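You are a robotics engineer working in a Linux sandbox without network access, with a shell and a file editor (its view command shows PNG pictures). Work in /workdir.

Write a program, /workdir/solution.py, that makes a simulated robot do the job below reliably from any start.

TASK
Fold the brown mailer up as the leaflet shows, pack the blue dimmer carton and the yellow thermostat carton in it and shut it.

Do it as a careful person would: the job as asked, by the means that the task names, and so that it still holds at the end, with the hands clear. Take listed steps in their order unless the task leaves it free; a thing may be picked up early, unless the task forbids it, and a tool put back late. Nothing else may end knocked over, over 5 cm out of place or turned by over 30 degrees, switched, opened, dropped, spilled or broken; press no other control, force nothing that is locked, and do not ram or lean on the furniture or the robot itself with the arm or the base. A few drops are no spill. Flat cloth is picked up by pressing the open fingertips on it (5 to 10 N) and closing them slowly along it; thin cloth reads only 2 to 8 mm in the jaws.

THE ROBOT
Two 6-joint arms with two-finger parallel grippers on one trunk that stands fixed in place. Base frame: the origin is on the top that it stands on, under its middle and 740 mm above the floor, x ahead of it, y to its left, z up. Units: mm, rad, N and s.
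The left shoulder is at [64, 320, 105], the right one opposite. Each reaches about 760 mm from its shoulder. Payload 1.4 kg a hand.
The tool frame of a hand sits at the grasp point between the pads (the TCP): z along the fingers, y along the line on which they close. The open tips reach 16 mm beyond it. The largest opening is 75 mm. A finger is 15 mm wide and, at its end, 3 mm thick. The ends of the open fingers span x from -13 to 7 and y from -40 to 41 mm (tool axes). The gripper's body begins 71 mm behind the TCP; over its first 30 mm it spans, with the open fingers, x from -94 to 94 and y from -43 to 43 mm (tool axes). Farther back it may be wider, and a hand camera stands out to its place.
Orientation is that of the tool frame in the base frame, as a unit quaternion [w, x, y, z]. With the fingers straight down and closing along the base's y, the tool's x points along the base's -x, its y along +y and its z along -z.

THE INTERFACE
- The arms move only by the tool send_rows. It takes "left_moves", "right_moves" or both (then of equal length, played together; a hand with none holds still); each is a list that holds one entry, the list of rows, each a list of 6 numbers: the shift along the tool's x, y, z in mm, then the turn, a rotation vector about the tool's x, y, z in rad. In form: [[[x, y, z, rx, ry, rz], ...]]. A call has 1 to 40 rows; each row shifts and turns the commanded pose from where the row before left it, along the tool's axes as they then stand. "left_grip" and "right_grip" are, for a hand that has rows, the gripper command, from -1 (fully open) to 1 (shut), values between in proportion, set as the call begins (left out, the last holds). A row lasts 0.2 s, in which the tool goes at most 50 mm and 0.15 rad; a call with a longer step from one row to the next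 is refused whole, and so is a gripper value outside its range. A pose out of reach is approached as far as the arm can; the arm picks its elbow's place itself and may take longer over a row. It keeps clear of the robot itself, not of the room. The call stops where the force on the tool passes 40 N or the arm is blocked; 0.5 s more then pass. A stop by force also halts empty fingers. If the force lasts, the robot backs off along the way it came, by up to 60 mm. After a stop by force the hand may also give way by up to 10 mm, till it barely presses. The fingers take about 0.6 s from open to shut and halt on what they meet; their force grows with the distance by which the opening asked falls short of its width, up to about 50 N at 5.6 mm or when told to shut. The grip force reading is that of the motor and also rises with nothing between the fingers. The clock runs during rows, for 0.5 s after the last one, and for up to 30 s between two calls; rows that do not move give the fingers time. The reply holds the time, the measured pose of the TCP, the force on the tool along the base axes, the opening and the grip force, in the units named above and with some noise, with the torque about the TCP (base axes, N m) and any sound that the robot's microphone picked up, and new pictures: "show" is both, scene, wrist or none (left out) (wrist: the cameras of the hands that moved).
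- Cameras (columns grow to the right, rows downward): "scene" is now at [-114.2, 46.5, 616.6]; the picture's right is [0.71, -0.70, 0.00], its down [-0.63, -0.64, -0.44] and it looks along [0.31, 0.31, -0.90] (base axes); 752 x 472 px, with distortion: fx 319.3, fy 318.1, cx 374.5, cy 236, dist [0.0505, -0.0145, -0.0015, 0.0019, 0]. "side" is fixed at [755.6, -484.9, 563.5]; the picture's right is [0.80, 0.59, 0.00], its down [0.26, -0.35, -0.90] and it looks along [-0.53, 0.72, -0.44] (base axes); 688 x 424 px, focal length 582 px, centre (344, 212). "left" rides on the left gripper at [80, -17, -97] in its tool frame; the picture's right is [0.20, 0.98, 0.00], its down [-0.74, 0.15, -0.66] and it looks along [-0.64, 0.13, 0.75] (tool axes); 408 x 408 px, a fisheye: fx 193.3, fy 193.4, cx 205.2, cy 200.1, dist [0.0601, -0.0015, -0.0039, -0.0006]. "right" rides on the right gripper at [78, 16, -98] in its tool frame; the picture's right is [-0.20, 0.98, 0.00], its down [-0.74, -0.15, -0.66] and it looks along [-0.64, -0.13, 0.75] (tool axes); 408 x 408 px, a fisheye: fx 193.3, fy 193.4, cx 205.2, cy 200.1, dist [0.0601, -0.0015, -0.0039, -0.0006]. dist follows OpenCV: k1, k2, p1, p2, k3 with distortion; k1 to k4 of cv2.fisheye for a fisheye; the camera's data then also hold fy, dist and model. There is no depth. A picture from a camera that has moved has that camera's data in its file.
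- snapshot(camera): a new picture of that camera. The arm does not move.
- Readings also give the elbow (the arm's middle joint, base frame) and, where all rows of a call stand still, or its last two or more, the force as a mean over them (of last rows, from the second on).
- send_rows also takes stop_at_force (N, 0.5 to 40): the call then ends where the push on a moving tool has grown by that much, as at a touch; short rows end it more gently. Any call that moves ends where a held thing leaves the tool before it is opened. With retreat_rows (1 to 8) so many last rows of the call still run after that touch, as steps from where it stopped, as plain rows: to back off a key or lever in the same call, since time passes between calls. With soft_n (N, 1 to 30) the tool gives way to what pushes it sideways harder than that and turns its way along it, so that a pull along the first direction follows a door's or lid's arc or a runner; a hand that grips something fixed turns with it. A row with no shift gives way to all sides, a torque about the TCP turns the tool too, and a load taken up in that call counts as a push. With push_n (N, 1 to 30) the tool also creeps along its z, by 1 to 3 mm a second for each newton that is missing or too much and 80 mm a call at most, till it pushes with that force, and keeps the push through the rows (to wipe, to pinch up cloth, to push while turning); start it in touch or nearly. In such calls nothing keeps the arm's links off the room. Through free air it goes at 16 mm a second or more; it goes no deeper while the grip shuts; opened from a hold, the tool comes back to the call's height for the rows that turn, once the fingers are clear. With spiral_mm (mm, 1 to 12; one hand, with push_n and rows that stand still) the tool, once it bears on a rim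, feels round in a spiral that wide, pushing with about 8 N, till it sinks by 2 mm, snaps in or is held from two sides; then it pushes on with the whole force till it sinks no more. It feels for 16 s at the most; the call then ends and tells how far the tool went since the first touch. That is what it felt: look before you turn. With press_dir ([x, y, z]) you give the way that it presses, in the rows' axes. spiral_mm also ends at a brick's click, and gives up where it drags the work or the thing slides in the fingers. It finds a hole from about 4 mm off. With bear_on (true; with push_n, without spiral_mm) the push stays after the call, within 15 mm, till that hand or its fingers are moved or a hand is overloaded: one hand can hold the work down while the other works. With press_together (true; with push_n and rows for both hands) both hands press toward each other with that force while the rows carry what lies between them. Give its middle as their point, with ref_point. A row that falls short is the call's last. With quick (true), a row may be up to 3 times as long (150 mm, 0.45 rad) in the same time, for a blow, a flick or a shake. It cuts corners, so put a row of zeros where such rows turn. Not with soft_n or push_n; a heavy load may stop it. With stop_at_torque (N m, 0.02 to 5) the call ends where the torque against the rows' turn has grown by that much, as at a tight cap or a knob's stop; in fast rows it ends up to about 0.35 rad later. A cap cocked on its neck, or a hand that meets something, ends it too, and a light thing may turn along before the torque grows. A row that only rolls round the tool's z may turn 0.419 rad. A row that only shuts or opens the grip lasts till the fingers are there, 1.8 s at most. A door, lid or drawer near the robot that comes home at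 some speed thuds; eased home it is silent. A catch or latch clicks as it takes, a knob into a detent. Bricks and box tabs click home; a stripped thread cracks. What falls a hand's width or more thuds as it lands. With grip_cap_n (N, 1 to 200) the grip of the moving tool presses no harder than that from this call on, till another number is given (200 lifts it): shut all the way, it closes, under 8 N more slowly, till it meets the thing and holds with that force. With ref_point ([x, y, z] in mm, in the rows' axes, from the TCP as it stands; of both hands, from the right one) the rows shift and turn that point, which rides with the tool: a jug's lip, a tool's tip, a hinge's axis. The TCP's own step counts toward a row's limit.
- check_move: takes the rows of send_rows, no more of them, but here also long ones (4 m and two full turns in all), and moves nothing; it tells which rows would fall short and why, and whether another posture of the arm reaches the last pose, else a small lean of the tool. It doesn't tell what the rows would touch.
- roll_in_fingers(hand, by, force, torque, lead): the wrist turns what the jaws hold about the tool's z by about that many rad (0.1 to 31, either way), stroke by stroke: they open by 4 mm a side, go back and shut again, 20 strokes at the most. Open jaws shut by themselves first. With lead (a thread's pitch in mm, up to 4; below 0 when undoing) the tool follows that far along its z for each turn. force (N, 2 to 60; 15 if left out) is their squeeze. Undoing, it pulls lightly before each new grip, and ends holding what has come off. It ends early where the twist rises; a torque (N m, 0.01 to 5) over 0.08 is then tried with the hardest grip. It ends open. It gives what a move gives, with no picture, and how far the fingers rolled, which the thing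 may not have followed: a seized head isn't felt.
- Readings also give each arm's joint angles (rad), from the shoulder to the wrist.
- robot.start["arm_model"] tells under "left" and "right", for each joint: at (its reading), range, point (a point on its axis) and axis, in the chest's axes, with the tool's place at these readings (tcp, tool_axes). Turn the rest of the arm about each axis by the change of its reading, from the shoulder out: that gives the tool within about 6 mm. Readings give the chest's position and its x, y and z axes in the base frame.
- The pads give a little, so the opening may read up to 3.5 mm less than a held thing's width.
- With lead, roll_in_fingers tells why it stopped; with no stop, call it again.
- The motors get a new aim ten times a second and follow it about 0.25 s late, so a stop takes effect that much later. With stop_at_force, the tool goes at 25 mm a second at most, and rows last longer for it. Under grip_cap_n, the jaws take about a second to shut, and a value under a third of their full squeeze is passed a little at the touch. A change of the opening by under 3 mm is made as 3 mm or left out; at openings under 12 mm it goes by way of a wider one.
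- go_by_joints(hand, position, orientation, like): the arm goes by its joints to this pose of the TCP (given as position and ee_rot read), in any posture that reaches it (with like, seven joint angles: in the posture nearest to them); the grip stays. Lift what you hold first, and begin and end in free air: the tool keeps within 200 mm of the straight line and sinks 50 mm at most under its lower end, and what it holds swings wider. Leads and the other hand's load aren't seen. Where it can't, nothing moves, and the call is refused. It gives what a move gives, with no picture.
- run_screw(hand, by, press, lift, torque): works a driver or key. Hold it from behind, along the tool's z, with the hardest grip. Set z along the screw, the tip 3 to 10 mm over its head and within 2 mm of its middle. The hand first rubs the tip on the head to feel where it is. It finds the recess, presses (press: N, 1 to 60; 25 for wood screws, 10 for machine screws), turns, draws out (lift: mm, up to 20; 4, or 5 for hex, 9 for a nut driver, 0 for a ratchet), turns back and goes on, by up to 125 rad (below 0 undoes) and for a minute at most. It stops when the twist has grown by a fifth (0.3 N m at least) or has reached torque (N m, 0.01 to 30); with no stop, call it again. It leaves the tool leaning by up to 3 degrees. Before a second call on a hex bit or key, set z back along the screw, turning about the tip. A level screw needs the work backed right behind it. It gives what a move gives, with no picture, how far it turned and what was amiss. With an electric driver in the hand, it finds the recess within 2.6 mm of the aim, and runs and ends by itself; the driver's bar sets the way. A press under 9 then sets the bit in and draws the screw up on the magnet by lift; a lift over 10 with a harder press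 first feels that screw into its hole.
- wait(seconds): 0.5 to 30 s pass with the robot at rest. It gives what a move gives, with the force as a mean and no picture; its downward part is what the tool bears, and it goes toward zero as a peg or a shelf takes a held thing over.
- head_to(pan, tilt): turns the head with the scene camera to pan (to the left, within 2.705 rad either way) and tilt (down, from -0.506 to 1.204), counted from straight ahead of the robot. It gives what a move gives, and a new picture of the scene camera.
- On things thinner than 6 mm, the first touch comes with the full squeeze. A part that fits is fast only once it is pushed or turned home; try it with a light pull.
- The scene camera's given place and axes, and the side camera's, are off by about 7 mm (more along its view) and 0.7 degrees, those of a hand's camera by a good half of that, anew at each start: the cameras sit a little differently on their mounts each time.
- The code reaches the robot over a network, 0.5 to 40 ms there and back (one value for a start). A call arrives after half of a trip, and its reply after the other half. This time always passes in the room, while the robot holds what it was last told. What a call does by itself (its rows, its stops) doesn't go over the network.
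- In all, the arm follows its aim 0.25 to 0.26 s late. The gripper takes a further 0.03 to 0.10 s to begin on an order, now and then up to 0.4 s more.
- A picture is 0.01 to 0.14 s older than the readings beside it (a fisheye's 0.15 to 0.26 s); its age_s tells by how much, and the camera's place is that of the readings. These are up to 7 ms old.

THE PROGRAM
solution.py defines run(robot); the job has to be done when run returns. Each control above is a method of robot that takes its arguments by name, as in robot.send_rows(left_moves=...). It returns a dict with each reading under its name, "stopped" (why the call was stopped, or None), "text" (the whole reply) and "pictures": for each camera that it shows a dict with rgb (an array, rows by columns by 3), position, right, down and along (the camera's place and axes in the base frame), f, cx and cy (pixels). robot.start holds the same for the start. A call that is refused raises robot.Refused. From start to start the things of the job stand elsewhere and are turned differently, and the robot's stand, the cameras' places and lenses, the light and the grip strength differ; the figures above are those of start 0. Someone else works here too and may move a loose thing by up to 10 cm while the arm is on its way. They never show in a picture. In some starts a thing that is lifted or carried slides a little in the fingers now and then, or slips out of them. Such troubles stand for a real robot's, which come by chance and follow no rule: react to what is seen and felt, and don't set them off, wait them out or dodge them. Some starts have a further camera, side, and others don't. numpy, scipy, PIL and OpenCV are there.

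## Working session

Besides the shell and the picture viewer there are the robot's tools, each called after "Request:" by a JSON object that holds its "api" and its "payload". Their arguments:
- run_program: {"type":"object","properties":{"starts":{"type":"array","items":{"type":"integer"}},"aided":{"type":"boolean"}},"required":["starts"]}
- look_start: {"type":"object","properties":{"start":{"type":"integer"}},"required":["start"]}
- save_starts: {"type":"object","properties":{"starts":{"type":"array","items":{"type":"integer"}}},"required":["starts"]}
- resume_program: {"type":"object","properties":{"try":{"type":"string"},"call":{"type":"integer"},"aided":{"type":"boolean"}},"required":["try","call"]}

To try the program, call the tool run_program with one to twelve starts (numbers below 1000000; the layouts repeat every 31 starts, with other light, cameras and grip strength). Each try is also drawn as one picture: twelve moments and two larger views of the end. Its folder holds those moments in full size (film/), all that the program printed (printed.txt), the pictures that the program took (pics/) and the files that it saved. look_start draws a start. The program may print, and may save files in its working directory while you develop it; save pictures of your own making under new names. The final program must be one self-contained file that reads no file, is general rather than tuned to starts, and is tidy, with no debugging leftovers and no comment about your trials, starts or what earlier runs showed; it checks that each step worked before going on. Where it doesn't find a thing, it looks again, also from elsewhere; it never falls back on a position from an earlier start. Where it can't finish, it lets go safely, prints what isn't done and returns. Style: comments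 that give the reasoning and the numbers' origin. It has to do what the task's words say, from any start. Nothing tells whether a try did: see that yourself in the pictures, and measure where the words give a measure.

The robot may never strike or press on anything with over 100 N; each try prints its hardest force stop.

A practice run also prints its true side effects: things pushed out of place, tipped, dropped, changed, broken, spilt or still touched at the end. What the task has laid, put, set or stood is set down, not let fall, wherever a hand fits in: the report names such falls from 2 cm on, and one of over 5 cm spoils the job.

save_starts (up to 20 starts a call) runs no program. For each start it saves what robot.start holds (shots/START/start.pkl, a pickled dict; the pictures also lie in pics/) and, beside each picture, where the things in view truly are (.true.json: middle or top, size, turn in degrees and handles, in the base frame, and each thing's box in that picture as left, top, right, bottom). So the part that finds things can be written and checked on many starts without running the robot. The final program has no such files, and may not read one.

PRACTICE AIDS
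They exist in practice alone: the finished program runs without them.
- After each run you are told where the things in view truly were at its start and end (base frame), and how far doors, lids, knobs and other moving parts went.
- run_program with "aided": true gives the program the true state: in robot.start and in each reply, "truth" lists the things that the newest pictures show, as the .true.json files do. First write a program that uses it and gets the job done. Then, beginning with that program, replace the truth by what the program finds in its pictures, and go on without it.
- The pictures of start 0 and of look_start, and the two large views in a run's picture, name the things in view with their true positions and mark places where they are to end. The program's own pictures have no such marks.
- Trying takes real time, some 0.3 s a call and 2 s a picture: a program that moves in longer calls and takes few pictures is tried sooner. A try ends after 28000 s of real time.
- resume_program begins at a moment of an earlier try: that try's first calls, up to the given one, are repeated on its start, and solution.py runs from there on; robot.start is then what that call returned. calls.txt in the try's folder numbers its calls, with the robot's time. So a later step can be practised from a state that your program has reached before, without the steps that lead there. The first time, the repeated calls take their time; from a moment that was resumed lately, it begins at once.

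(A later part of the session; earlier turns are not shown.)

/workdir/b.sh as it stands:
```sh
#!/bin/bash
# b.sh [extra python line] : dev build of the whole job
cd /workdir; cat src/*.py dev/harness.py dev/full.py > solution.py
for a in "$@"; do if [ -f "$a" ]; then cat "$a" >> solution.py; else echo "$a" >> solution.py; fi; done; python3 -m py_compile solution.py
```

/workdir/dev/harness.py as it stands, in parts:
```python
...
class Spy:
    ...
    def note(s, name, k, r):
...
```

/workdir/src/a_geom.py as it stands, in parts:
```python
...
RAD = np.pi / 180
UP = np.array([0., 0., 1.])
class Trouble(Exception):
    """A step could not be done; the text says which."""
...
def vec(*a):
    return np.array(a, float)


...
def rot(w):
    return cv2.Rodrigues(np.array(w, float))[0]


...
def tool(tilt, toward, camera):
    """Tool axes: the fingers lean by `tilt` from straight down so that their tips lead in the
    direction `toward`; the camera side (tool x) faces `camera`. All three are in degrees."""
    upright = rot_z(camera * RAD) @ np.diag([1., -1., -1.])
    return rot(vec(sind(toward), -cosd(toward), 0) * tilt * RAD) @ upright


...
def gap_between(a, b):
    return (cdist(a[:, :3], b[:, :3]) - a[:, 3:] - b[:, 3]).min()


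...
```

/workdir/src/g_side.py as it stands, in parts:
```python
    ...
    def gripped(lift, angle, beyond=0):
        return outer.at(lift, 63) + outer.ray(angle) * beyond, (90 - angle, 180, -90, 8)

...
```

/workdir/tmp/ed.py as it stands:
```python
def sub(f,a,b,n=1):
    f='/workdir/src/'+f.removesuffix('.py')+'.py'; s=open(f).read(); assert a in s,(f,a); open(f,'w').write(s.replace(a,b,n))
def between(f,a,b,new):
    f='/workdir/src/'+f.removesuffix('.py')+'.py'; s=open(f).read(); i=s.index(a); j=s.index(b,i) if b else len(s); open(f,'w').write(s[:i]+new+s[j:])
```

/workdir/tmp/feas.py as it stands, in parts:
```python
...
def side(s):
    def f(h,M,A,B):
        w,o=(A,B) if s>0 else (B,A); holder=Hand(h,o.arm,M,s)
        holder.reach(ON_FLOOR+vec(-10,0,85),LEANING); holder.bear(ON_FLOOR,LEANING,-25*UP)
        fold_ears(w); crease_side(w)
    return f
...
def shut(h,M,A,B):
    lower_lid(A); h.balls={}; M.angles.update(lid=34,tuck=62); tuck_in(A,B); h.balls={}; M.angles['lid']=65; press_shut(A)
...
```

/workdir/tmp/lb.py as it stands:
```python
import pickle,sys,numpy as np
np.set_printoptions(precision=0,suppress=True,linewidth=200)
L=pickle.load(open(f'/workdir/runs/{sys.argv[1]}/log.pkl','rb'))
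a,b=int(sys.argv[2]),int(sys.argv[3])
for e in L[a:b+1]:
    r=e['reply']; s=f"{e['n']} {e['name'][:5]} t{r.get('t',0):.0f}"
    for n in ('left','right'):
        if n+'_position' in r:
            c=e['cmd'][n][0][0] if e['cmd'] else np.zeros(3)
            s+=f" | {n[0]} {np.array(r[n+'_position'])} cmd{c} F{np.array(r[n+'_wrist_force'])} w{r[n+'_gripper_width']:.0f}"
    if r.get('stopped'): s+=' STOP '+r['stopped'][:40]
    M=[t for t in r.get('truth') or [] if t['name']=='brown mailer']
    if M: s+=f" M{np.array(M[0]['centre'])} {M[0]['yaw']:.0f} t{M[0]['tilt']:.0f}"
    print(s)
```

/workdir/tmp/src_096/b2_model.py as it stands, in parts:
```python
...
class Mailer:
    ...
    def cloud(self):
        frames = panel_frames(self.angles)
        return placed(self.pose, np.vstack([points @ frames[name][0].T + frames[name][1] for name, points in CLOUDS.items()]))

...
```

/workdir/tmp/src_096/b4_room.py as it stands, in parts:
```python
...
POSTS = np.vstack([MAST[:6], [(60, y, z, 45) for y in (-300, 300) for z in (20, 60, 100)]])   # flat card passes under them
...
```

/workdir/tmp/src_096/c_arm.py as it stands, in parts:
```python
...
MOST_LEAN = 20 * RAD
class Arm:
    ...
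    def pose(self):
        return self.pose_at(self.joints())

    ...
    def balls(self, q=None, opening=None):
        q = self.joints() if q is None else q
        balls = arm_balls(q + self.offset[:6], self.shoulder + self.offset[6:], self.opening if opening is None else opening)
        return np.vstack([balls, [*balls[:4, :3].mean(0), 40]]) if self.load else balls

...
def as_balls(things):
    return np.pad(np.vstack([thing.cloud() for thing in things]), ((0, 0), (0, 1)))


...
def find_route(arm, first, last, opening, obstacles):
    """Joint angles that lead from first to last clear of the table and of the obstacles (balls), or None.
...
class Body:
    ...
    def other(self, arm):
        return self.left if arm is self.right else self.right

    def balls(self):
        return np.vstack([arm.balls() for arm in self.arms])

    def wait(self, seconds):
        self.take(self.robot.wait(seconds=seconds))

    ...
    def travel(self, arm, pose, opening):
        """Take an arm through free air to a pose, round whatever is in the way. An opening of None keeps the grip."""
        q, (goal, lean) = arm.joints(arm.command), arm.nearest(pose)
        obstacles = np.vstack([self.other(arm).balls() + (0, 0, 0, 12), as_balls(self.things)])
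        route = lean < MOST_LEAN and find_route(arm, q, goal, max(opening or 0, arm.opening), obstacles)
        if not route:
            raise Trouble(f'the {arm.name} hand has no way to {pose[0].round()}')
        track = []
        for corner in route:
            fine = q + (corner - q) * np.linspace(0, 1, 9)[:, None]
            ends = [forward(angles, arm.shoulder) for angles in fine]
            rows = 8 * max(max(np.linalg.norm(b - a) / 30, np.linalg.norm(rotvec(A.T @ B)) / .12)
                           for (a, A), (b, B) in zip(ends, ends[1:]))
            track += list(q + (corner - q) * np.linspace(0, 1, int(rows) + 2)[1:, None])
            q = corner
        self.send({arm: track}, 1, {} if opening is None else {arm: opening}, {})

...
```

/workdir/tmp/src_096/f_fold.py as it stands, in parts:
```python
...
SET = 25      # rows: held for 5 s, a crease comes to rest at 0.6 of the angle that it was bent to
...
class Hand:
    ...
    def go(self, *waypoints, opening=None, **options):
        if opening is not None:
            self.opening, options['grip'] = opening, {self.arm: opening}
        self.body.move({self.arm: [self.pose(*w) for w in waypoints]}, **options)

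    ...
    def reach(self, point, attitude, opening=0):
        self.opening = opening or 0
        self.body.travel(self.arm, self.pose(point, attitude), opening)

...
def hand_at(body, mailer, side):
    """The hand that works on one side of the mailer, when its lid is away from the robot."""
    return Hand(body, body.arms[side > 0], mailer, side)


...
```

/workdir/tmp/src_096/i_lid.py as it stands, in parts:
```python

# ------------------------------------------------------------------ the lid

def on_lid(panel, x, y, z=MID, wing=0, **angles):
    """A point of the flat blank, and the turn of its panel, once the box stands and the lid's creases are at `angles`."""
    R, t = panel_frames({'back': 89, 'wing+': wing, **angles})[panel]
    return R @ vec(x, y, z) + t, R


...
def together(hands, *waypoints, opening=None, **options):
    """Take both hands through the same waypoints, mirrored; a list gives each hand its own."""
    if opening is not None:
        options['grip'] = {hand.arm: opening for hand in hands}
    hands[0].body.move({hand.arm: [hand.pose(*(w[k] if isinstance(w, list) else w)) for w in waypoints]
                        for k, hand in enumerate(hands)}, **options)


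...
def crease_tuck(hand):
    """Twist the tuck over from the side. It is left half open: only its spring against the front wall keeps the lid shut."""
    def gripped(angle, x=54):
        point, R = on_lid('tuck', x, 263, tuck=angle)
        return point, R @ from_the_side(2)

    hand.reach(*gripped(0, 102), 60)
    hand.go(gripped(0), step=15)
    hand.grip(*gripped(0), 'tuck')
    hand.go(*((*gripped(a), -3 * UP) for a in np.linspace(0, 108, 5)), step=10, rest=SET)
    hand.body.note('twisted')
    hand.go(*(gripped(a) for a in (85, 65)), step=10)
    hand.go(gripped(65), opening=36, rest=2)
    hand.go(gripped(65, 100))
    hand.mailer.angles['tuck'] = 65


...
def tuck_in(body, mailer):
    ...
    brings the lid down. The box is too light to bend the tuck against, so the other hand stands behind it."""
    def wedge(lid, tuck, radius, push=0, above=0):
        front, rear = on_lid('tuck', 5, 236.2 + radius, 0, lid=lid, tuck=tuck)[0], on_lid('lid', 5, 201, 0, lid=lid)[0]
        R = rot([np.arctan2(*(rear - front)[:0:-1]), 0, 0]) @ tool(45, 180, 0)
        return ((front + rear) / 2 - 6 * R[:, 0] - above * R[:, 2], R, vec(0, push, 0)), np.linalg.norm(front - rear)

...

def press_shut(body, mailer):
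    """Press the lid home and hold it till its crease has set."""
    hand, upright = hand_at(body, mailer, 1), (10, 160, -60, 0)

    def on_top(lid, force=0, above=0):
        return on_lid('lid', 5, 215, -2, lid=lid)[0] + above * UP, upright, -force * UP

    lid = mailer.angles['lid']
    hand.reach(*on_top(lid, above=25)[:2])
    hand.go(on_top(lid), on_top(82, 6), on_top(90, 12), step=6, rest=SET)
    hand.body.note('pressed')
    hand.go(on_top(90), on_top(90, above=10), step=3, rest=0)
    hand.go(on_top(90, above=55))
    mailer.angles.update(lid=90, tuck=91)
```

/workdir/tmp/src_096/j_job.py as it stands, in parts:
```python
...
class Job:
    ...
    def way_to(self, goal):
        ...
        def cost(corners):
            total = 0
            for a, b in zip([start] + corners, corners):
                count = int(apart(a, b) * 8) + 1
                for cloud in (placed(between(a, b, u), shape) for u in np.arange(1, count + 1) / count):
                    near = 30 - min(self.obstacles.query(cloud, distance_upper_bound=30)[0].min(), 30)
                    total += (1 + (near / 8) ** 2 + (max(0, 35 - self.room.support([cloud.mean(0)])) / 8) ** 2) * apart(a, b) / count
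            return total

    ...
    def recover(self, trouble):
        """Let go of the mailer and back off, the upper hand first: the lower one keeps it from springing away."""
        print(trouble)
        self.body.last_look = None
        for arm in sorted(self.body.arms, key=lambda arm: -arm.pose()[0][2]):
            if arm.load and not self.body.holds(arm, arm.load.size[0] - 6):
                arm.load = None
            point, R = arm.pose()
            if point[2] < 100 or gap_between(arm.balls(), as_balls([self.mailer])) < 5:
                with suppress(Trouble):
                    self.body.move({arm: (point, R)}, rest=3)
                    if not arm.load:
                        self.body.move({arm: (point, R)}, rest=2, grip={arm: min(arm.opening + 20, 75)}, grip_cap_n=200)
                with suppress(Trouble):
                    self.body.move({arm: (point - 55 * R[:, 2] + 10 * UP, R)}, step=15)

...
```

```bash
cd /workdir; cut -c1-200 runs/096_start139/out.txt | grep -v "^survey" | tail -32; python3 tmp/lb.py 096_start139 84 118 | cut -c1-200; cat runs/096_start139/printed.txt | tail -20 | cut -c1-300
```

```text
   44 t92 seen [ 258. -130.] 132 d0.000 s0.82 e[ 3.  -0.6] 0.1
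   47 t100 seen [ 258. -130.] 132 d0.000 s0.72 e[ 3.4 -0.9] -0.0
   54 t110 seen [ 280. -141.] 162 d0.000 s0.37 e[ 3.4 -0.6] -0.2
   58 t124 seen [ 281. -141.] 162 d0.000 s0.75 e[ 3.7 -1. ] -0.3
   65 t134 seen [ 284. -136.] 171 d0.000 s0.83 e[ 3.1 -0.3] 0.2
   68 t143 seen [ 283. -136.] 171 d0.000 s0.98 e[2.3 0.1] 0.3
   81 t170 seen [ 283. -136.] 171 d0.000 s0.98 e[ 2.3 -0.1] 0.3
   plan raise the back wall: here 1.67 cpu28
== 81 t170 raise the back wall #1
   84 t187 seen [ 285. -136.] 171 d0.000 s0.92 e[3.9 0.3] 0.3
  !! call 111 raise the back wall: stopped in row 17 (right hand): the force on the tool passed its limit at 40 N (the readings are from after the stop); the commanded pose is now the measured one
## stopped in row 17 (right hand): the force on the tool passed its limit at 40 N (the readings are from after the stop); the commanded pose is now the measured one
122 t270 seen [291. -99.] 172 d0.015 s0.99 e[ 3.9 -9.6] -1.0 b83(73) l-11(1) be+-8 w+-14(-9) fe-23 be--3(-8)
   plan raise the front wall: here 1.83 -> [300. -45. -26.] 0.60 cpu39
   125 t294 seen [291. -98.] 172 d0.004 s0.49 e[ 3.9 -8.6] -1.2
   132 t304 seen [ 240. -207.] 172 d0.192 s0.45 e[0.5 5.4] -0.9
## the right hand has no way to [ 120. -520.  110.]
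139 t315 seen [ 256. -213.] 175 d0.011 s0.27 e[ 3.4 -0.4] -0.2 f8 b97(85) l-12(1) t-10(1) be+-14 w+-7(3) fe-23 be--3(-8) o--7(0) t-8 i-7
## the right hand has no way to [ 200. -470.  110.]
143 t328 seen [ 259. -213.] 175 d0.000 s0.31 e[ 4.1 -0.5] 0.0 f5(10) b91(84) l-8(1) be+-11 fe-23 be--8 o--7 t-9 i-7
## the right hand has no way to [ 330. -450.  110.]
147 t345 seen [ 262. -215.] 176 d0.013 s0.38 e[ 6.2 -1.6] 0.8 f-1(10) b88(83) be+-7 o+-7(-0) fe-23 be--12 o--6 t-7 i-7 w--9(1)
## the mailer cannot be made out
## the right hand has no way to [ 120. -520.  110.]
154 t368 seen [ 263. -204.] 177 d0.029 s0.39 e[5.3 6.7] 1.6 f23(10) b86 l-8(1) be+-14(-7) fe-23(1) be-33 t-46 i-45 w--13(1)
## the right hand has no way to [ 200. -470.  110.]
157 t378 seen [ 263. -212.] 175 d0.028 s0.40 e[ 5.3 -0.7] 0.0 f10 b87(82) be+-10 fe-23(1) be--11
## the right hand has no way to [ 330. -450.  110.]
160 t392 seen [ 263. -212.] 175 d0.028 s0.40 e[ 5.4 -0.5] 0.0 f10 b84 be+-6 fe-23(1) be--11
## the mailer cannot be made out
## Not done: raise the front wall; fold the left ears in; fold the right ears in; crease the left side wall; crease the right side wall; roll the left side wall over; roll the right side wall over; pa
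calls 163 t 412.8 cpu 102 07:18:09
84 head_ t187 | l [356.   2.  66.] cmd[356.   2.  65.] F[-3.  2. -1.] w0 | r [ 288. -232.   66.] cmd[ 288. -231.   67.] F[-0. -0.  0.] w0 M[ 281. -136.    2.] 171 t0
85 send_ t188 | l [356.   2.  66.] cmd[356.   2.  65.] F[-2.  3. -1.] w0 | r [ 289. -231.   31.] cmd[ 288. -231.   30.] F[ 0. -0.  1.] w0 M[ 281. -136.    2.] 171 t0
86 send_ t191 | l [356.   2.  66.] cmd[356.   2.  65.] F[-3.  3. -1.] w0 | r [ 285. -232.   19.] cmd[ 257. -239.   -8.] F[ 0. -7. 22.] w0 M[ 281. -136.    2.] 171 t0
87 send_ t192 | l [349. -40.  51.] cmd[349. -40.  49.] F[-2.  2. -1.] w56 | r [ 285. -232.   18.] cmd[ 257. -239.   -8.] F[-2. -4. 23.] w0 M[ 281. -136.    2.] 171 t0
88 send_ t193 | l [350. -41.  36.] cmd[349. -40.  32.] F[-1. -1.  2.] w56 | r [ 285. -232.   18.] cmd[ 257. -239.   -8.] F[-0. -5. 23.] w0 M[ 281. -136.    2.] 171 t0
89 send_ t195 | l [350. -41.  23.] cmd[349. -40.  14.] F[ 4. -3.  5.] w56 | r [ 285. -232.   18.] cmd[ 257. -239.   -8.] F[-2. -5. 23.] w0 M[ 281. -136.    2.] 171 t0
90 send_ t198 | l [347. -58.  23.] cmd[ 341. -111.   32.] F[4. 7. 4.] w57 | r [ 285. -232.   18.] cmd[ 257. -239.   -8.] F[-2. -6. 23.] w0 M[ 281. -136.    2.] 171 t0
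91 send_ t200 | l [340. -90. 129.] cmd[ 326. -139.  129.] F[ 2. 10.  5.] w57 | r [ 285. -232.   18.] cmd[ 257. -239.   -8.] F[-1. -5. 23.] w0 M[ 279. -145.   33.] 171 t32
92 send_ t204 | l [355.  -5.  45.] cmd[355.  -4.  48.] F[ 5. -4.  2.] w56 | r [ 285. -232.   18.] cmd[ 257. -239.   -8.] F[-0. -3. 23.] w0 M[ 281. -136.    8.] 171 t6
93 send_ t206 | l [349. -21. 100.] cmd[350. -20. 103.] F[ 7. -4.  2.] w56 | r [ 285. -232.   18.] cmd[ 257. -239.   -8.] F[-0. -4. 23.] w0 M[ 281. -136.    8.] 171 t6
94 send_ t207 | l [349. -21.  54.] cmd[350. -21.  52.] F[-1.  0.  2.] w72 | r [ 285. -232.   18.] cmd[ 257. -239.   -8.] F[-1. -4. 22.] w0 M[ 281. -136.    8.] 171 t6
95 send_ t208 | l [343. -44.  44.] cmd[346. -46.  44.] F[-1.  2.  2.] w50 | r [ 285. -232.   18.] cmd[ 257. -239.   -8.] F[ 0. -4. 23.] w0 M[ 281. -136.    8.] 171 t7
96 send_ t211 | l [339. -83. 115.] cmd[339. -90. 122.] F[0. 2. 0.] w51 | r [ 285. -232.   18.] cmd[ 257. -239.   -8.] F[-0. -5. 23.] w0 M[ 280. -144.   33.] 171 t32
97 send_ t212 | l [340. -74. 101.] cmd[341. -78. 107.] F[1. 0. 0.] w2 | r [ 285. -232.   18.] cmd[ 257. -239.   -8.] F[-0. -4. 23.] w0 M[ 279. -145.   34.] 171 t34
98 send_ t216 | l [344. -53.  34.] cmd[338. -42.   9.] F[0. 1. 4.] w2 | r [ 285. -231.   18.] cmd[ 257. -239.   -8.] F[-2. -4. 22.] w0 M[ 281. -135.    2.] 171 t1
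99 send_ t220 | l [344. -53.  34.] cmd[338. -42.   9.] F[-0.  1.  4.] w2 | r [ 225. -457.  117.] cmd[ 225. -458.  119.] F[-0.  2. -2.] w0 M[ 281. -135.    2.] 171 t0
100 send_ t221 | l [339. -74.  37.] cmd[311. -36. -28.] F[-1.  5. 15.] w2 | r [ 225. -457.  117.] cmd[ 225. -458.  119.] F[ 0.  2. -1.] w0 M[ 278. -147.    2.] 170 t0
101 send_ t222 | l [339. -74.  37.] cmd[311. -36. -28.] F[-0.  6. 13.] w2 | r [ 219. -435.   96.] cmd[ 219. -434.   97.] F[-1.  3. -0.] w0 M[ 278. -147.    2.] 170 t0
102 send_ t224 | l [339. -74.  37.] cmd[311. -36. -28.] F[-0.  5. 14.] w2 | r [ 219. -433.   44.] cmd[ 220. -433.   44.] F[1. 0. 1.] w72 M[ 278. -147.    2.] 170 t0
103 send_ t225 | l [339. -74.  37.] cmd[311. -36. -28.] F[-0.  5. 14.] w2 | r [ 223. -408.   34.] cmd[ 224. -408.   36.] F[ 0. -4.  0.] w50 M[ 278. -147.    2.] 170 t0
104 send_ t228 | l [339. -74.  37.] cmd[311. -36. -28.] F[-0.  5. 14.] w2 | r [ 235. -352.  134.] cmd[ 235. -344.  140.] F[ 0. -2.  1.] w50 M[ 278. -147.    2.] 170 t0
105 send_ t230 | l [339. -74.  37.] cmd[311. -36. -28.] F[-1.  6. 14.] w2 | r [ 233. -362.  117.] cmd[ 233. -355.  124.] F[ 0. -2.  0.] w2 M[ 278. -148.    2.] 170 t0
106 send_ t234 | l [335. -78.  38.] cmd[311. -36. -28.] F[-4.  4. 14.] w2 | r [ 244. -332.  159.] cmd[ 237. -325.  158.] F[ 0.  4. -2.] w2 M[ 274. -153.    4.] 171 t2
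107 send_ t236 | l [336. -78.  38.] cmd[311. -36. -28.] F[-2.  4. 15.] w2 | r [ 239. -316.  164.] cmd[ 238. -314.  167.] F[-0. -1. -0.] w40 M[ 274. -151.    3.] 170 t1
108 send_ t238 | l [336. -78.  38.] cmd[311. -36. -28.] F[-2.  3. 14.] w2 | r [ 216. -439.  134.] cmd[ 216. -438.  134.] F[ 1.  2. -1.] w40 M[ 275. -153.    4.] 171 t2
109 send_ t244 | l [337. -77.  37.] cmd[311. -36. -28.] F[-1.  4. 14.] w2 | r [ 284. -199.   64.] cmd[ 280. -192.   68.] F[ 1. -4.  1.] w0 M[ 275. -151.    2.] 170 t0
110 send_ t246 | l [338. -66.  28.] cmd[315. -36. -31.] F[ 2. -1. 11.] w2 | r [ 284. -198.   65.] cmd[ 280. -192.   68.] F[ 2. -4.  1.] w0 M[ 274. -149.    2.] 170 t0
111 send_ t250 | l [342. -64.  33.] cmd[315. -36. -31.] F[0. 2. 0.] w2 | r [ 293. -168.   54.] cmd[ 243. -170.    2.] F[-2. -4.  4.] w0 STOP stopped in row 17 (right hand): the forc M[ 279. -146.    2
112 go_by t250 | l [342. -64.  32.] cmd[342. -64.  33.] F[0. 4. 0.] w2 | r [ 294. -169.   55.] cmd[ 293. -168.   54.] F[-0. -1.  2.] w0 M[ 279. -146.    2.] 170 t0
113 send_ t252 | l [342. -64.  32.] cmd[342. -64.  33.] F[1. 2. 1.] w2 | r [ 294. -169.   55.] cmd[ 293. -168.   54.] F[-0. -1.  2.] w0 M[ 279. -146.    2.] 170 t0
114 send_ t253 | l [342. -64.  32.] cmd[342. -64.  33.] F[2. 2. 1.] w2 | r [ 294. -174.   52.] cmd[ 293. -168.   54.] F[-0. -0.  2.] w20 M[ 279. -146.    2.] 170 t0
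115 send_ t255 | l [342. -64.  32.] cmd[342. -64.  33.] F[0. 2. 0.] w2 | r [ 276. -188.  108.] cmd[ 276. -188.  112.] F[ 1.  1. -1.] w20 M[ 279. -146.    2.] 170 t0
116 go_by t256 | l [343. -63.  32.] cmd[342. -64.  33.] F[ 0. -1. -0.] w2 | r [ 276. -188.  108.] cmd[ 276. -188.  112.] F[-0.  0. -1.] w20 M[ 279. -146.    2.] 170 t0
117 send_ t257 | l [342. -63.  32.] cmd[342. -64.  32.] F[-0.  0.  0.] w2 | r [ 276. -188.  108.] cmd[ 276. -188.  112.] F[-0.  1. -2.] w20 M[ 279. -146.    2.] 170 t0
118 send_ t258 | l [342. -63.  32.] cmd[342. -64.  32.] F[1. 0. 0.] w22 | r [ 276. -188.  108.] cmd[ 276. -188.  112.] F[ 1. -1. -2.] w20 M[ 280. -140.    2.] 170 t0
Not done: raise the front wall; fold the left ears in; fold the right ears in; crease the left side wall; crease the right side wall; roll the left side wall over; roll the right side wall over; pack the blue dimmer carton; pack the yellow thermostat carton; fold the wings and the tuck; lower the li
```

View /workdir/runs/096_start139/film.png

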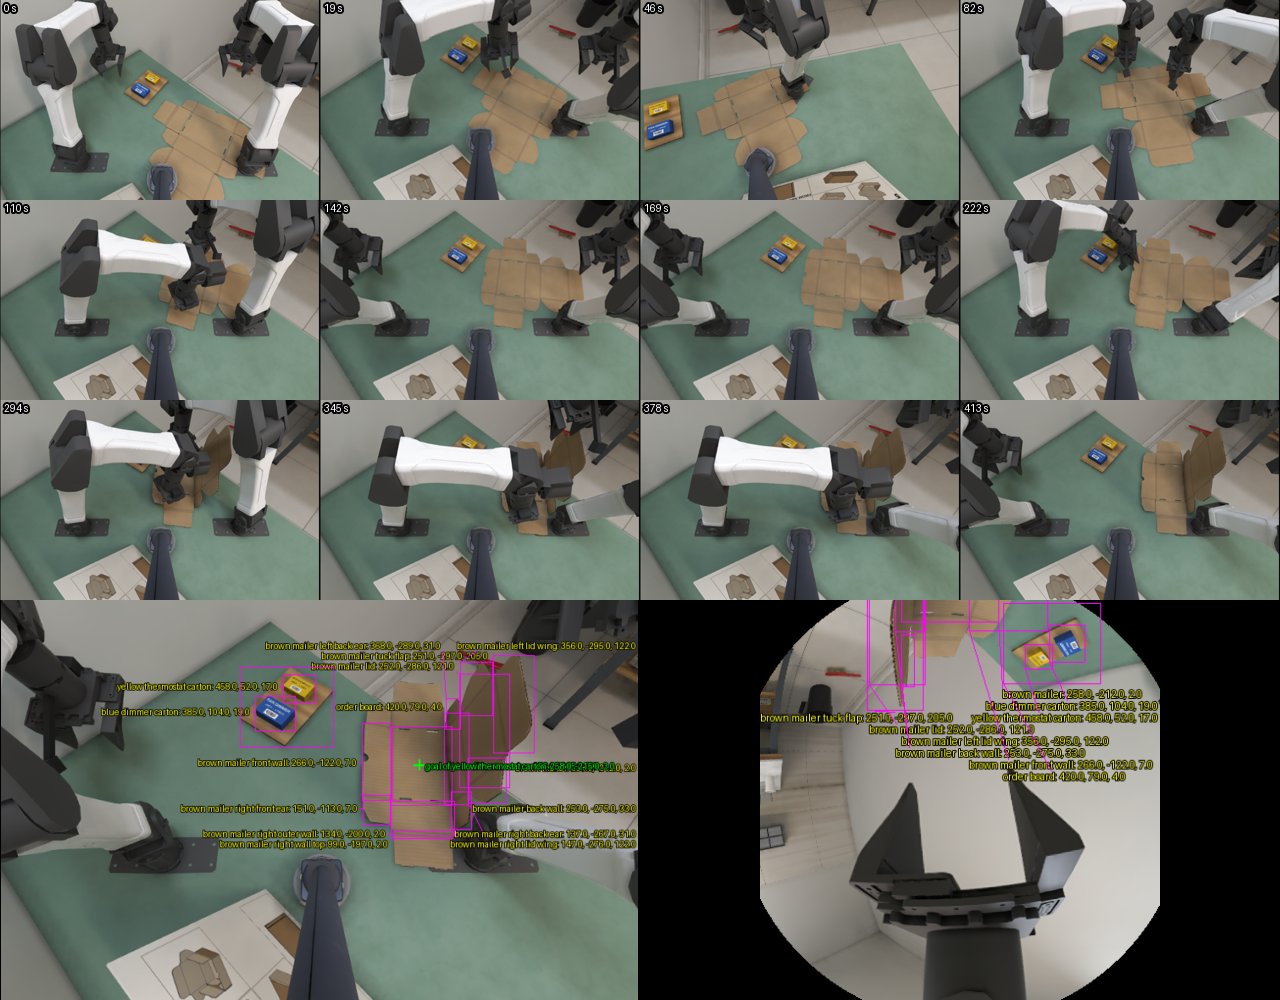

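```bash
cd /workdir; cut -c1-200 runs/096_start139/out.txt | head -14; python3 tmp/lb.py 096_start139 124 140 | cut -c1-200; cat src/e_drag.py; cat tmp/grid.py
```

```text
wall 07:07:07
   6 t13 seen [ 182. -183.] 59 d0.000 s0.84 e[ 3.9 -5.6] -0.5
   21 t40 seen [ 182. -183.] 59 d0.000 s0.84 e[ 3.9 -5.5] -0.5
survey [1, 3, 3] [ 0.1 -0.   0.1  1.1 -0.   0.4  6.1  1.6 -2.7] [-0.1 -0.3  0.2  2.2  0.2  1.3  9.4 -1.7 -3.1] [ 0.8  0.1 -2.1 -0.2 -1.7  0.2] [-0.4] [ 2.9 -0.4]
   plan raise the back wall: here inf -> [ 285. -135.  176.] 1.43 cpu13
   27 t66 seen [ 181. -177.] 59 d0.000 s0.82 e[ 3.3 -0.5] -0.4
   34 t76 seen [ 221. -142.] 98 d0.000 s0.92 e[ 2.6 -0.1] 0.2
   37 t82 seen [ 221. -142.] 98 d0.000 s0.90 e[ 2.7 -0.5] 0.1
   44 t92 seen [ 258. -130.] 132 d0.000 s0.82 e[ 3.  -0.6] 0.1
   47 t100 seen [ 258. -130.] 132 d0.000 s0.72 e[ 3.4 -0.9] -0.0
   54 t110 seen [ 280. -141.] 162 d0.000 s0.37 e[ 3.4 -0.6] -0.2
   58 t124 seen [ 281. -141.] 162 d0.000 s0.75 e[ 3.7 -1. ] -0.3
   65 t134 seen [ 284. -136.] 171 d0.000 s0.83 e[ 3.1 -0.3] 0.2
   68 t143 seen [ 283. -136.] 171 d0.000 s0.98 e[2.3 0.1] 0.3
124 send_ t293 | l [190.  -3.  66.] cmd[190.  -5.  65.] F[ 0.  3. -1.] w0 | r [344. -94.  64.] cmd[344. -94.  65.] F[3. 1. 1.] w0 M[287. -89.   2.] 173 t0
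125 head_ t294 | l [190.  -3.  66.] cmd[190.  -5.  65.] F[-1.  2. -1.] w0 | r [344. -94.  64.] cmd[344. -94.  65.] F[2. 1. 0.] w0 M[287. -89.   2.] 173 t0
126 send_ t295 | l [190.  -4.  32.] cmd[190.  -5.  28.] F[-0.  1.  1.] w0 | r [345. -93.  31.] cmd[344. -94.  28.] F[-1. -1.  1.] w0 M[287. -90.   2.] 173 t0
127 send_ t297 | l [190.  -3.  23.] cmd[190.  -5.  10.] F[-0.  0.  6.] w0 | r [344. -93.  19.] cmd[344. -94.  10.] F[2. 1. 4.] w0 M[287. -90.   2.] 173 t0
128 send_ t299 | l [160. -54.  20.] cmd[153. -72.  10.] F[1. 8. 5.] w0 | r [ 317. -146.   19.] cmd[ 304. -162.    9.] F[7. 7. 6.] w0 M[ 263. -136.    2.] 175 t0
129 send_ t300 | l [136. -98.  22.] cmd[ 126. -110.   10.] F[1. 0. 5.] w0 | r [ 298. -192.   19.] cmd[ 281. -207.   11.] F[5. 5. 4.] w0 M[ 249. -175.    2.] 178 t0
130 send_ t302 | l [ 117. -136.   23.] cmd[ 101. -145.    8.] F[1. 3. 6.] w0 | r [ 279. -238.   19.] cmd[ 260. -251.   13.] F[4. 4. 6.] w0 M[ 237. -211.    2.] 175 t0
131 send_ t303 | l [ 118. -136.   66.] cmd[ 117. -136.   68.] F[ 0.  2. -0.] w0 | r [ 279. -238.   63.] cmd[ 280. -238.   64.] F[-0.  1. -2.] w0 M[ 240. -212.    2.] 173 t0
132 head_ t304 | l [ 118. -136.   66.] cmd[ 117. -136.   68.] F[ 1.  1. -0.] w0 | r [ 280. -238.   63.] cmd[ 280. -238.   64.] F[ 1. -0. -1.] w0 M[ 240. -212.    2.] 173 t0
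133 send_ t306 | l [ 118. -136.   67.] cmd[ 117. -136.   68.] F[ 0. -0. -1.] w0 | r [ 280. -238.   63.] cmd[ 280. -238.   63.] F[-0. -1. -1.] w0 M[ 240. -212.    2.] 173 t0
134 send_ t308 | l [ 118. -136.   67.] cmd[ 117. -136.   68.] F[-0.  1. -0.] w0 | r [ 280. -238.   63.] cmd[ 280. -238.   63.] F[ 0. -0. -1.] w20 M[ 240. -212.    2.] 173 t0
135 send_ t309 | l [ 118. -136.   67.] cmd[ 117. -136.   68.] F[ 0.  0. -1.] w0 | r [ 280. -237.  126.] cmd[ 280. -238.  128.] F[ 0. -0. -2.] w20 M[ 240. -212.    2.] 173 t0
136 send_ t311 | l [ 118. -136.   67.] cmd[ 118. -136.   67.] F[ 1.  2. -1.] w0 | r [ 281. -237.  126.] cmd[ 280. -238.  128.] F[ 1. -1. -1.] w20 M[ 240. -212.    2.] 173 t0
137 send_ t312 | l [ 118. -136.   67.] cmd[ 118. -136.   67.] F[-0.  0. -0.] w20 | r [ 281. -237.  126.] cmd[ 280. -238.  128.] F[ 1.  0. -1.] w20 M[ 253. -213.    2.] 175 t0
138 send_ t314 | l [ 117. -125.  127.] cmd[ 116. -125.  131.] F[-0.  0. -0.] w20 | r [ 281. -237.  126.] cmd[ 280. -238.  128.] F[ 0. -0. -1.] w20 M[ 253. -213.    2.] 175 t0
139 head_ t315 | l [ 117. -125.  127.] cmd[ 116. -125.  131.] F[ 2. -0. -1.] w20 | r [ 281. -237.  126.] cmd[ 280. -238.  128.] F[ 0.  0. -1.] w20 M[ 253. -213.    2.] 175 t0
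140 send_ t324 | l [ 117. -125.  127.] cmd[ 116. -125.  131.] F[-0.  0. -1.] w20 | r [ 281. -236.  127.] cmd[ 281. -237.  126.] F[-0. -1. -1.] w20 M[ 253. -213.    2.] 175 t0


# ------------------------------------------------------------------ sliding the blank

# Places on the blank (mailer axes) where a fingertip can bear, 25 mm or more from its edge.
PRESS_POINTS = ([vec(x, y, 4) for x in (-55, 0, 55) for y in range(-95, 266, 45)]
                + [vec(s * x, y, 4) for s in (1, -1) for x in (110, 150, 195) for y in (-28, 28)]
                + [vec(s * 110, y, 4) for s in (1, -1) for y in (-88, 88)])
PIVOT = vec(0, 35, 0)                    # about the middle of the blank's area
TOP_FRICTION = .55                       # of card on the top, from the force that makes it slide


def between(a, b, u):
    """The blank's pose at the part `u` of a slide from a to b: it turns evenly about its middle."""
    yaw = a[2] + wrap(b[2] - a[2]) * u
    middle = placed(a, PIVOT) * (1 - u) + placed(b, PIVOT) * u
    return np.r_[(middle - rot_z(yaw) @ PIVOT)[:2], yaw]


def bearing_pose(arm, point, turn):
    """Fingertips on a point; the camera is `turn` from facing the shoulder. Fingers that lean the way they are pushed dig in
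    like a vaulter's pole, so they lean only as far as reach demands: beyond 400 mm the arm is soft enough to give way."""
    out = point - arm.shoulder
    azimuth = np.arctan2(out[1], out[0]) / RAD
    return point, tool(np.clip((np.hypot(*out[:2]) - 380) / 5, -turn / 9, 45), azimuth, azimuth + 180 + arm.side * turn)


def plan_strokes(body, room, points, a, b):
    """Ways in which the hands can each follow one of the blank's points from a to b, the best first: their poses, by arm."""
    options = {arm: [] for arm in body.arms}
    for point in points:
        way = np.array([placed(between(a, b, u), point) for u in np.linspace(0, 1, 7)])
        for arm in body.arms:
            if room.support(way) > 20 and np.linalg.norm((way - arm.shoulder)[:, :2], axis=1).min() > 185:
                for turn in (-45, 0, 45, 90):
                    path = [bearing_pose(arm, p, turn) for p in way]
                    ease = arm.room(path[::3] + [(p + 45 * UP, R) for p, R in path[::6]])
                    if ease > .06:
                        options[arm].append((min(ease, .2), way, path, [arm.balls(arm.solve(pose)[0], 0) for pose in path[::2]]))
    # Far apart, the fingertips turn the blank without slipping; side by side, the arms do not cross.
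    pairs = [(min(l[0], r[0]) * 500 + min(np.linalg.norm(l[1][0] - r[1][0]), 300), l, r)
             for l in options[body.left] for r in options[body.right] if (l[1] - r[1])[:, 1].min() > 40]
    for _, l, r in sorted(pairs, key=lambda pair: -pair[0]):
        if np.linalg.norm(l[1][0] - r[1][0]) > 130 and all(gap_between(*balls) > 30 for balls in zip(l[3], r[3])):
            yield {body.left: l[2], body.right: r[2]}


def stroke(body, _, paths, press=7):
    """Bear on the blank with both shut hands and slide it along their paths. Gives the part of them that was gone."""
    above = {arm: (path[0][0] + 45 * UP, path[0][1]) for arm, path in paths.items()}
    gaps = {arm: gap_between(arm.balls(arm.nearest(pose)[0], 0), body.other(arm).balls()) for arm, pose in above.items()}
    first = max(gaps, key=gaps.get)
    if gaps[first] < 25 and not body.rehearses:            # each stands where the other has to go
        body.travel(body.other(first), parked(body.other(first), 300, 330), 0)
    for arm in (first, body.other(first)):
        body.travel(arm, above[arm], 0)
    body.touch({arm: path[0] for arm, path in paths.items()})
    pulled = {}
    for arm, path in paths.items():
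        moves = np.gradient([p for p, _ in path], axis=0)
        pulls = moves / np.maximum(np.linalg.norm(moves, axis=1), 2)[:, None] * TOP_FRICTION
        pulled[arm] = [arm.loaded(pose, (pull - UP) * press) for pose, pull in zip(path, pulls)]
    # It goes by thirds: a fingertip that slips off the card sticks on the table. One that keeps hold lags by under 35 mm.
    for k in (2, 4, 6):
        body.move({arm: poses[k - 1:k + 1] for arm, poses in pulled.items()}, step=18, rest=k // 6)
        if any(np.linalg.norm((body.where(arm, poses[k][0]) - poses[k][0])[:2]) > 70 for arm, poses in pulled.items()):
            break
    # The sideways strain is let out first, or the fingers would flick the blank as they leave it.
    ends = {arm: body.where(arm, path[k][0]) for arm, path in paths.items()}
    body.move({arm: [(ends[arm] + z * UP, path[k][1]) for z in (0, 45)] for arm, path in paths.items()})
    return k / 6
# grid.py START : best places for raise_back_wall on a wide grid, with the reason of the strain
import os,sys; os.environ['W']='1'; sys.path.insert(0,'/workdir/tmp')
from dry import *
import builtins
st=int(sys.argv[1])
class Stop(Exception): pass
def place(job,step):
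    res=[]
    for yaw0,sg in ((196,-1),(-16,1)):
        for x in range(165,361,15):
            for y in range(-260,261,20):
                for t in range(-60,61,10):
                    pose=S.vec(x,y,(yaw0+t)*S.RAD); S.WHY=None
                    c=job.strain(step.trials,1.45,pose)
                    if c<9: res.append((c,x,y,yaw0+t,S.WHY))
    for r in sorted(res,key=lambda r:r[0])[:14]: builtins.print(st,round(r[0],2),*r[1:])
    raise Stop
S._Job.place=place
one(st)
```

```bash
cd /workdir; grep -H "^##" runs/09[456]*/out.txt | grep -v "is folded\|Not done" | sed 's/runs\///; s/\/out.txt:##//' | cut -c1-110 | uniq -c | awk '{$1=$1};1' | head -70; grep -c "is folded" runs/09[456]*/out.txt | sed 's/runs\///; s/\/out.txt//' | tr '\n' ' '; grep -H "!! .*40 N" runs/09[456]*/out.txt | cut -c1-110
```

```text
1 094_start64 a flap could not be lifted by its edge
4 094_start64 the fingers missed the tuck
1 094_start64 could not raise the back wall
5 094_start65 a hand fell short of its way
1 094_start65 could not pack the blue dimmer carton
1 094_start70 a hand fell short of its way
1 094_start70 could not tuck the lid in
1 094_start73 could not tuck the lid in
3 094_start76 the fingers missed the wing
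2 094_start77 stopped in row 3 (left hand): the arm was blocked (forearm on something outside); the commanded po
2 094_start77 stopped in row 4 (left hand): the arm was blocked; the commanded pose is now the measured one
1 094_start77 could not fold the left ears in
1 094_start84 stopped in row 34 (right hand): the force on the tool passed its limit at 40 N (the readings are f
1 094_start84 stopped in row 6 (right hand): the arm was blocked (forearm on something outside); the commanded p
5 094_start84 a hand fell short of its way
1 094_start84 could not fold the left ears in
3 094_start85 the hands cannot slide the blank
2 094_start85 the blue dimmer carton does not go down
2 094_start87 the blue dimmer carton does not go down
1 094_start87 the yellow thermostat carton does not go down
1 095_start108 a hand fell short of its way
5 095_start108 the yellow thermostat carton is nowhere to be seen
1 095_start108 could not pack the yellow thermostat carton
1 095_start109 stopped in row 3 (right hand): the arm was blocked (forearm on something outside); the commanded
1 095_start109 stopped in row 4 (right hand): the arm was blocked (forearm on something outside); the commanded
1 095_start109 the right hand cannot reach [ 292. -155. 115.]
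1 095_start109 could not tuck the lid in
1 095_start115 stopped in row 34 (right hand): the force on the tool passed its limit at 40 N (the readings are
1 095_start115 stopped in row 5 (right hand): the arm was blocked (forearm on something outside); the commanded
1 095_start115 the left hand has no way to [230. 400. 110.]
1 095_start115 the right hand has no way to [ 300. -330. 110.]
5 095_start115 the inner wall does not go down
1 095_start115 could not roll the right side wall over
1 096_start139 stopped in row 17 (right hand): the force on the tool passed its limit at 40 N (the readings are
1 096_start139 the right hand has no way to [ 120. -520. 110.]
1 096_start139 the right hand has no way to [ 200. -470. 110.]
1 096_start139 the right hand has no way to [ 330. -450. 110.]
1 096_start139 the mailer cannot be made out
1 096_start139 the right hand has no way to [ 120. -520. 110.]
1 096_start139 the right hand has no way to [ 200. -470. 110.]
1 096_start139 the right hand has no way to [ 330. -450. 110.]
1 096_start139 the mailer cannot be made out
1 096_start142 the right hand cannot reach [ 253. -168. 115.]
1 096_start142 could not tuck the lid in
1 096_start143 the right hand has no way to [353. -33. 173.]
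1 096_start143 the right hand has no way to [348. -36. 173.]
1 096_start145 the table cannot be seen
1 096_start146 stopped in row 6 (right hand): the arm was blocked (forearm on something outside); the commanded
2 096_start146 a hand fell short of its way
1 096_start148 could not lower the lid
1 096_start151 stopped in row 4 (right hand): the held thing left the tool; the commanded pose is now the measur
1 096_start152 SPOILT on purpose
094_start62:1 094_start64:0 094_start65:0 094_start67:1 094_start70:0 094_start71:1 094_start73:0 094_start76:1 094_start77:0 094_start84:0 094_start85:1 094_start87:1 095_start100:1 095_start103:1 095_start105:1 095_start106:1 095_start108:0 095_start109:0 095_start110:1 095_start115:0 095_start94:1 095_start95:1 095_start97:1 095_start99:1 096_start139:0 096_start142:0 096_start143:1 096_start144:1 096_start145:0 096_start146:1 096_start148:0 096_start150:1 096_start151:1 096_start152:1 096_start153:1 096_start154:1 runs/094_start84/out.txt:  !! call 30 : stopped in row 34 (right hand): the force on the tool passed its limit
runs/095_start115/out.txt:  !! call 30 : stopped in row 34 (right hand): the force on the tool passed its limi
runs/096_start139/out.txt:  !! call 111 raise the back wall: stopped in row 17 (right hand): the force on the 
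```

```bash
cd /workdir; cat > tmp/e3.py <<'E'
import sys; sys.path.insert(0,'/workdir/tmp')
from ed import *
sub('i_lid','''    """Twist the tuck over from the side. It is left half open: only its spring against the front wall keeps the lid shut."""''',
'''    """Twist the tuck over from the side, so far that it rests at TUCK."""''')
sub('i_lid','''# ------------------------------------------------------------------ the lid
''','''# ------------------------------------------------------------------ the lid

# Where the creased tuck rests. Under 70 degrees, a push on it would rather lower the lid than bend it; near 90 it would
# lack the spring against the front wall that alone keeps the lid shut.
TUCK = 74

''')
sub('i_lid','''    hand.go(*((*gripped(a), -3 * UP) for a in np.linspace(0, 108, 5)), step=10, rest=SET)
    hand.body.note('twisted')
    hand.go(*(gripped(a) for a in (85, 65)), step=10)
    hand.go(gripped(65), opening=36, rest=2)
    hand.go(gripped(65, 100))
    hand.mailer.angles['tuck'] = 65
''','''    hand.go(*((*gripped(a), -3 * UP) for a in np.linspace(0, TUCK / .58, 6)), step=10, rest=SET)
    hand.body.note('twisted')
    hand.go(*(gripped(TUCK + a) for a in (35, 18, 2)), step=10)
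    hand.go(gripped(TUCK + 2), opening=36, rest=2)
    hand.go(gripped(TUCK + 2, 100))
    hand.mailer.angles['tuck'] = TUCK
''')
between('i_lid','''    def wedge(lid, tuck, radius, push=0, above=0):''','''def press_shut''','''    def wedge(lid, tuck, radius, push=0, above=0, lag=0):
        front, rear = on_lid('tuck', 5, 236.2 + radius, 0, lid=lid, tuck=tuck)[0], on_lid('lid', 5, 201, 0, lid=lid)[0]
        R = rot([np.arctan2(*(rear - front)[:0:-1]), 0, 0]) @ tool(45, 180, 0)
        return ((front + rear) / 2 - 6 * R[:, 0] - above * R[:, 2] + lag, R, vec(0, push, 0)), np.linalg.norm(front - rear)

    hand, stop = (hand_at(body, mailer, side) for side in (1, -1))
    behind, leaning = vec(15, 64, 46), rot([-20 * RAD, 0, 0]) @ tool(50, 180, 0)
    stop.reach(behind + vec(20, 25, 25), leaning)
    stop.go((behind, leaning), step=10)
    first, lag = mailer.angles['lid'], np.zeros(3)
    (point, R, _), width = wedge(first, TUCK, 47, above=30)           # the head sees the tuck edge on, and cannot tell its angle
    hand.reach(point, R, width)
    hand.go(wedge(first, TUCK, 47)[0], wedge(first + 4, TUCK + 3, 47, .5)[0], step=8)
    hand.body.note('seated')
    # The tuck's edge passes the front wall's top at 62 degrees of the lid, and has to be bent to 102 by then.
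    for lid, tuck, radius, push in ((41, 88, 46, 1.5), (46, 102, 44, 2.5), (52, 117, 40, 3), (60, 117, 37, 3), (68, 113, 34, 2.5),
                                    (74, 111, 32, 2)):
        lid = max(lid, first + 4)
        waypoint, width = wedge(lid, tuck, radius, push, lag=lag)
        together((hand, stop), [waypoint, (behind, leaning, vec(0, -push, 0))], grip={hand.arm: width}, step=6, rest=2)
        miss = hand.miss(*wedge(lid, tuck, radius)[0][:2])
        hand.body.note(f'wedge {lid:.0f} {tuck} {miss}')
        if miss[1] > 12:
            break                                                     # the front finger has slipped over the corner
        if tuck > 110:                                                # the soft arm falls short by some 10 mm
            lag -= .8 * np.clip(miss, -12, 12) * (1, 0, 1)
    else:
        body.wait(4)
    together((hand, stop), [wedge(lid, tuck, radius, above=2, lag=lag)[0], (behind + vec(0, 5, 0), leaning)], grip={hand.arm: width + 18}, step=8)
    hand.body.note('let go')
    together((hand, stop), [wedge(lid - 2, tuck, radius + 3, above=60)[0], (behind + vec(60, 25, 60), leaning)], step=12)
    mailer.angles.update({'lid': 70, 'tuck': 105} if lid > 70 else {'lid': first, 'tuck': TUCK})


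''')
sub('j_job','''                    near = 30 - min(self.obstacles.query(cloud, distance_upper_bound=30)[0].min(), 30)
''','''                    posts = (cdist(cloud[cloud[:, 2] > 20], POSTS[:, :3]) - POSTS[:, 3]).min(initial=99)     # a lid would box an arm in
                    near = 30 - min(self.obstacles.query(cloud, distance_upper_bound=30)[0].min(), posts / 2.5, 30)
''')
sub('c_arm','''        obstacles = np.vstack([self.other(arm).balls() + (0, 0, 0, 12), as_balls(self.things)])
        route = lean < MOST_LEAN and find_route(arm, q, goal, max(opening or 0, arm.opening), obstacles)
        if not route:
            raise Trouble(f'the {arm.name} hand has no way to {pose[0].round()}')
''','''        things, balls = as_balls(self.things), arm.balls()
        apart_now = (cdist(things[:, :3], balls[:, :3]) - balls[:, 3]).min(1) > 25
        for heeded in (things, things[apart_now]):                       # if need be, it may brush what it already stands against
            obstacles = np.vstack([self.other(arm).balls() + (0, 0, 0, 12), heeded])
            if route := lean < MOST_LEAN and find_route(arm, q, goal, max(opening or 0, arm.opening), obstacles):
                break
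        else:
            raise Trouble(f'the {arm.name} hand has no way to {pose[0].round()}')
''')
sub('j_job','''            if point[2] < 100 or gap_between(arm.balls(), as_balls([self.mailer])) < 5:''','''            if point[2] < 100 or self.mailer and gap_between(arm.balls(), as_balls([self.mailer])) < 5:''')
E
python3 tmp/e3.py; ./b.sh "NOTES=('roll','tuck','fold the wings')"; cat tmp/dry.py; ls runs/096_start143/*.pkl runs/096_start139/*.pkl
```

```text
# dry run of the whole job against an ideal robot with mocked vision. dry.py START...
import sys,pickle,json,os,io,numpy as np,time
sys.path.insert(0,'/workdir'); os.makedirs('/workdir/tmp/dry',exist_ok=True); os.chdir('/workdir/tmp/dry')
import solution as S
from scipy.spatial.transform import Rotation as Rot
class Fake:
    class Refused(Exception): pass
    def __init__(s,st):
        s.start=pickle.load(open(f'../../shots/{st}/start.pkl','rb')); s.T={t['name']:t for t in json.load(open(f'../../shots/{st}/pics/000_scene.true.json'))['things']}
        s.cur=dict(s.start); s.cur['stopped']=None; s.cur['text']=''
    def send_rows(s,**k):
        for h in('left','right'):
            if h+'_moves' in k:
                p=np.array(s.cur[h+'_position'],float);R=S.from_quat(s.cur[h+'_ee_rot']); assert len(k[h+'_moves'][0])<=40; n=len(k[h+'_moves'][0])
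                if h+'_grip' in k: s.cur[h+'_gripper_width']=37.5*(1-k[h+'_grip'])
                for r in k[h+'_moves'][0]:
                    assert np.linalg.norm(r[:3])<=50 and np.linalg.norm(r[3:])<=.15,r
                    p=p+R@r[:3];R=R@S.rot(r[3:])
                q=Rot.from_matrix(R).as_quat(); s.cur[h+'_position']=list(p); s.cur[h+'_ee_rot']=[q[3],*q[:3]]
        s.cur['t']+=.2*n+.5
        return dict(s.cur,heard='click')
    def __getattr__(s,n): return lambda **k:dict(s.cur)
class Sg:
    def doubt(s,m): return 0,1
S.see_mailer=lambda v,g,o:(g[0].copy(),Sg()); S.follow_mailer=lambda v,m,o:(m.copy(),Sg())
def enter(s,pose,view,shots):
    s.poses.append(pose); s.looks+=[(a,) for a,v in shots.items() for _ in v]; return pose
S.Survey.enter=enter; S.Body.seen=S.Body.surveyed=S.Body.carton_seen=lambda *a:None
_l=S.Arm.loaded
S.Body.holds=lambda *a,**k:True
_mv=S.Body.move
_st=S.stroke
def stroke(b,m,paths):
    u=_st(b,m,paths)
    if not b.rehearses: S.P('   stroke from',(m.pose*[1,1,1/S.RAD]).round())
    return u
S.stroke=stroke
_c=S.carry
def carry(b,m,**k):
    _c(b,m,**k)
    if not b.rehearses: S.P('   carry to',(m.pose*[1,1,1/S.RAD]).round(),k['arm'].name,k['side'],k['x'])
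S.carry=carry
S.Body.where=lambda b,a,e:e
_View=S.View
def head_view(b,pan=0):
    if not hasattr(b,'v0'): b.v0=_View(b.robot.start['pictures']['scene'],b.balls())
    return b.v0
S.Body.head_view=head_view; S.Body.hand_view=lambda b,a:None
_suf=S.Rehearsal.suffer
def suffer(s,x):
    if x>s.strain:
        f=sys._getframe(1); l=f.f_locals; g=f.f_back
        while g.f_code.co_name in('go','reach','travel','touch','follow','bear','grip','together'): g=g.f_back
        S.WHY=(round(float(x),2),f.f_code.co_name,open(S.__file__).read().split('\n')[f.f_lineno-1].strip()[12:34] if os.environ.get('W') else '',l['arm'].name if 'arm' in l else '',g.f_code.co_name,g.f_lineno,str(l['pose'][0].round()) if 'pose' in l else '')
    _suf(s,x)
if os.environ.get('W'):
    S.Rehearsal.suffer=suffer; _pl=S.Body.planned
    def planned(b,step,cost,goal,least):
        c=b.robot.job.strain(step.trials,9,goal); _pl(b,step,cost,goal,least)
        if c>.3: S.P('      why',S.WHY)
        if goal is not None:
            c=b.robot.job.strain(step.trials,9,step.places[0])
            if c>.3: S.P('      ideal',S.WHY)
    S.Body.planned=planned
_mar=S.cv2.minAreaRect
_ri=S.Room.__init__; ROOMS=pickle.load(open('../rooms.pkl','rb'))
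def one(st):
    S.Room.__init__=(lambda r,*a:vars(r).update(ROOMS[st])) if st in ROOMS else _ri
    F=Fake(st); S._OUT=io.StringIO(); S.pickle=type('p',(),{'dump':staticmethod(lambda *a:None)}); S.open=lambda *a:None
    def find(c,view,area,room,m):
        if c.pose is None: t=F.T[c.name]; c.pose=S.vec(*t['centre'][:2],(t['yaw']+90)*S.RAD); c.foot=8
        return True
    S.Carton.find=find
    S.cv2.minAreaRect=(lambda p:_mar(np.vstack([p,np.float32([[200,p[:,1].max()-1303]])]))) if F.start['head pan, tilt'][0]>.3 and st not in(2,22,15) else _mar
    S.run(F); return f'######## {st}\n'+S._OUT.getvalue()
if __name__=='__main__':
    from multiprocessing import Pool
    with Pool(2) as p:
        for t in p.imap(one,[int(a) for a in sys.argv[1:]]):
            L=[l for l in t.split('\n') if l and (os.environ.get('V') or not (l.startswith('==') and l.endswith('#1')) and not ('plan' in l and '->' not in l and float(l.split('here ')[1].split()[0])<.5))]
            print('\n'.join(L),flush=True)
runs/096_start139/log.pkl
runs/096_start139/state81.pkl
runs/096_start143/log.pkl
runs/096_start143/state100.pkl
runs/096_start143/state129.pkl
runs/096_start143/state170.pkl
runs/096_start143/state204.pkl
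runs/096_start143/state242.pkl
runs/096_start143/state274.pkl
runs/096_start143/state288.pkl
runs/096_start143/state327.pkl
runs/096_start143/state371.pkl
runs/096_start143/state391.pkl
runs/096_start143/state422.pkl
runs/096_start143/state461.pkl
runs/096_start143/state468.pkl
runs/096_start143/state485.pkl
runs/096_start143/state493.pkl
runs/096_start143/state501.pkl
runs/096_start143/state518.pkl
runs/096_start143/state62.pkl
```

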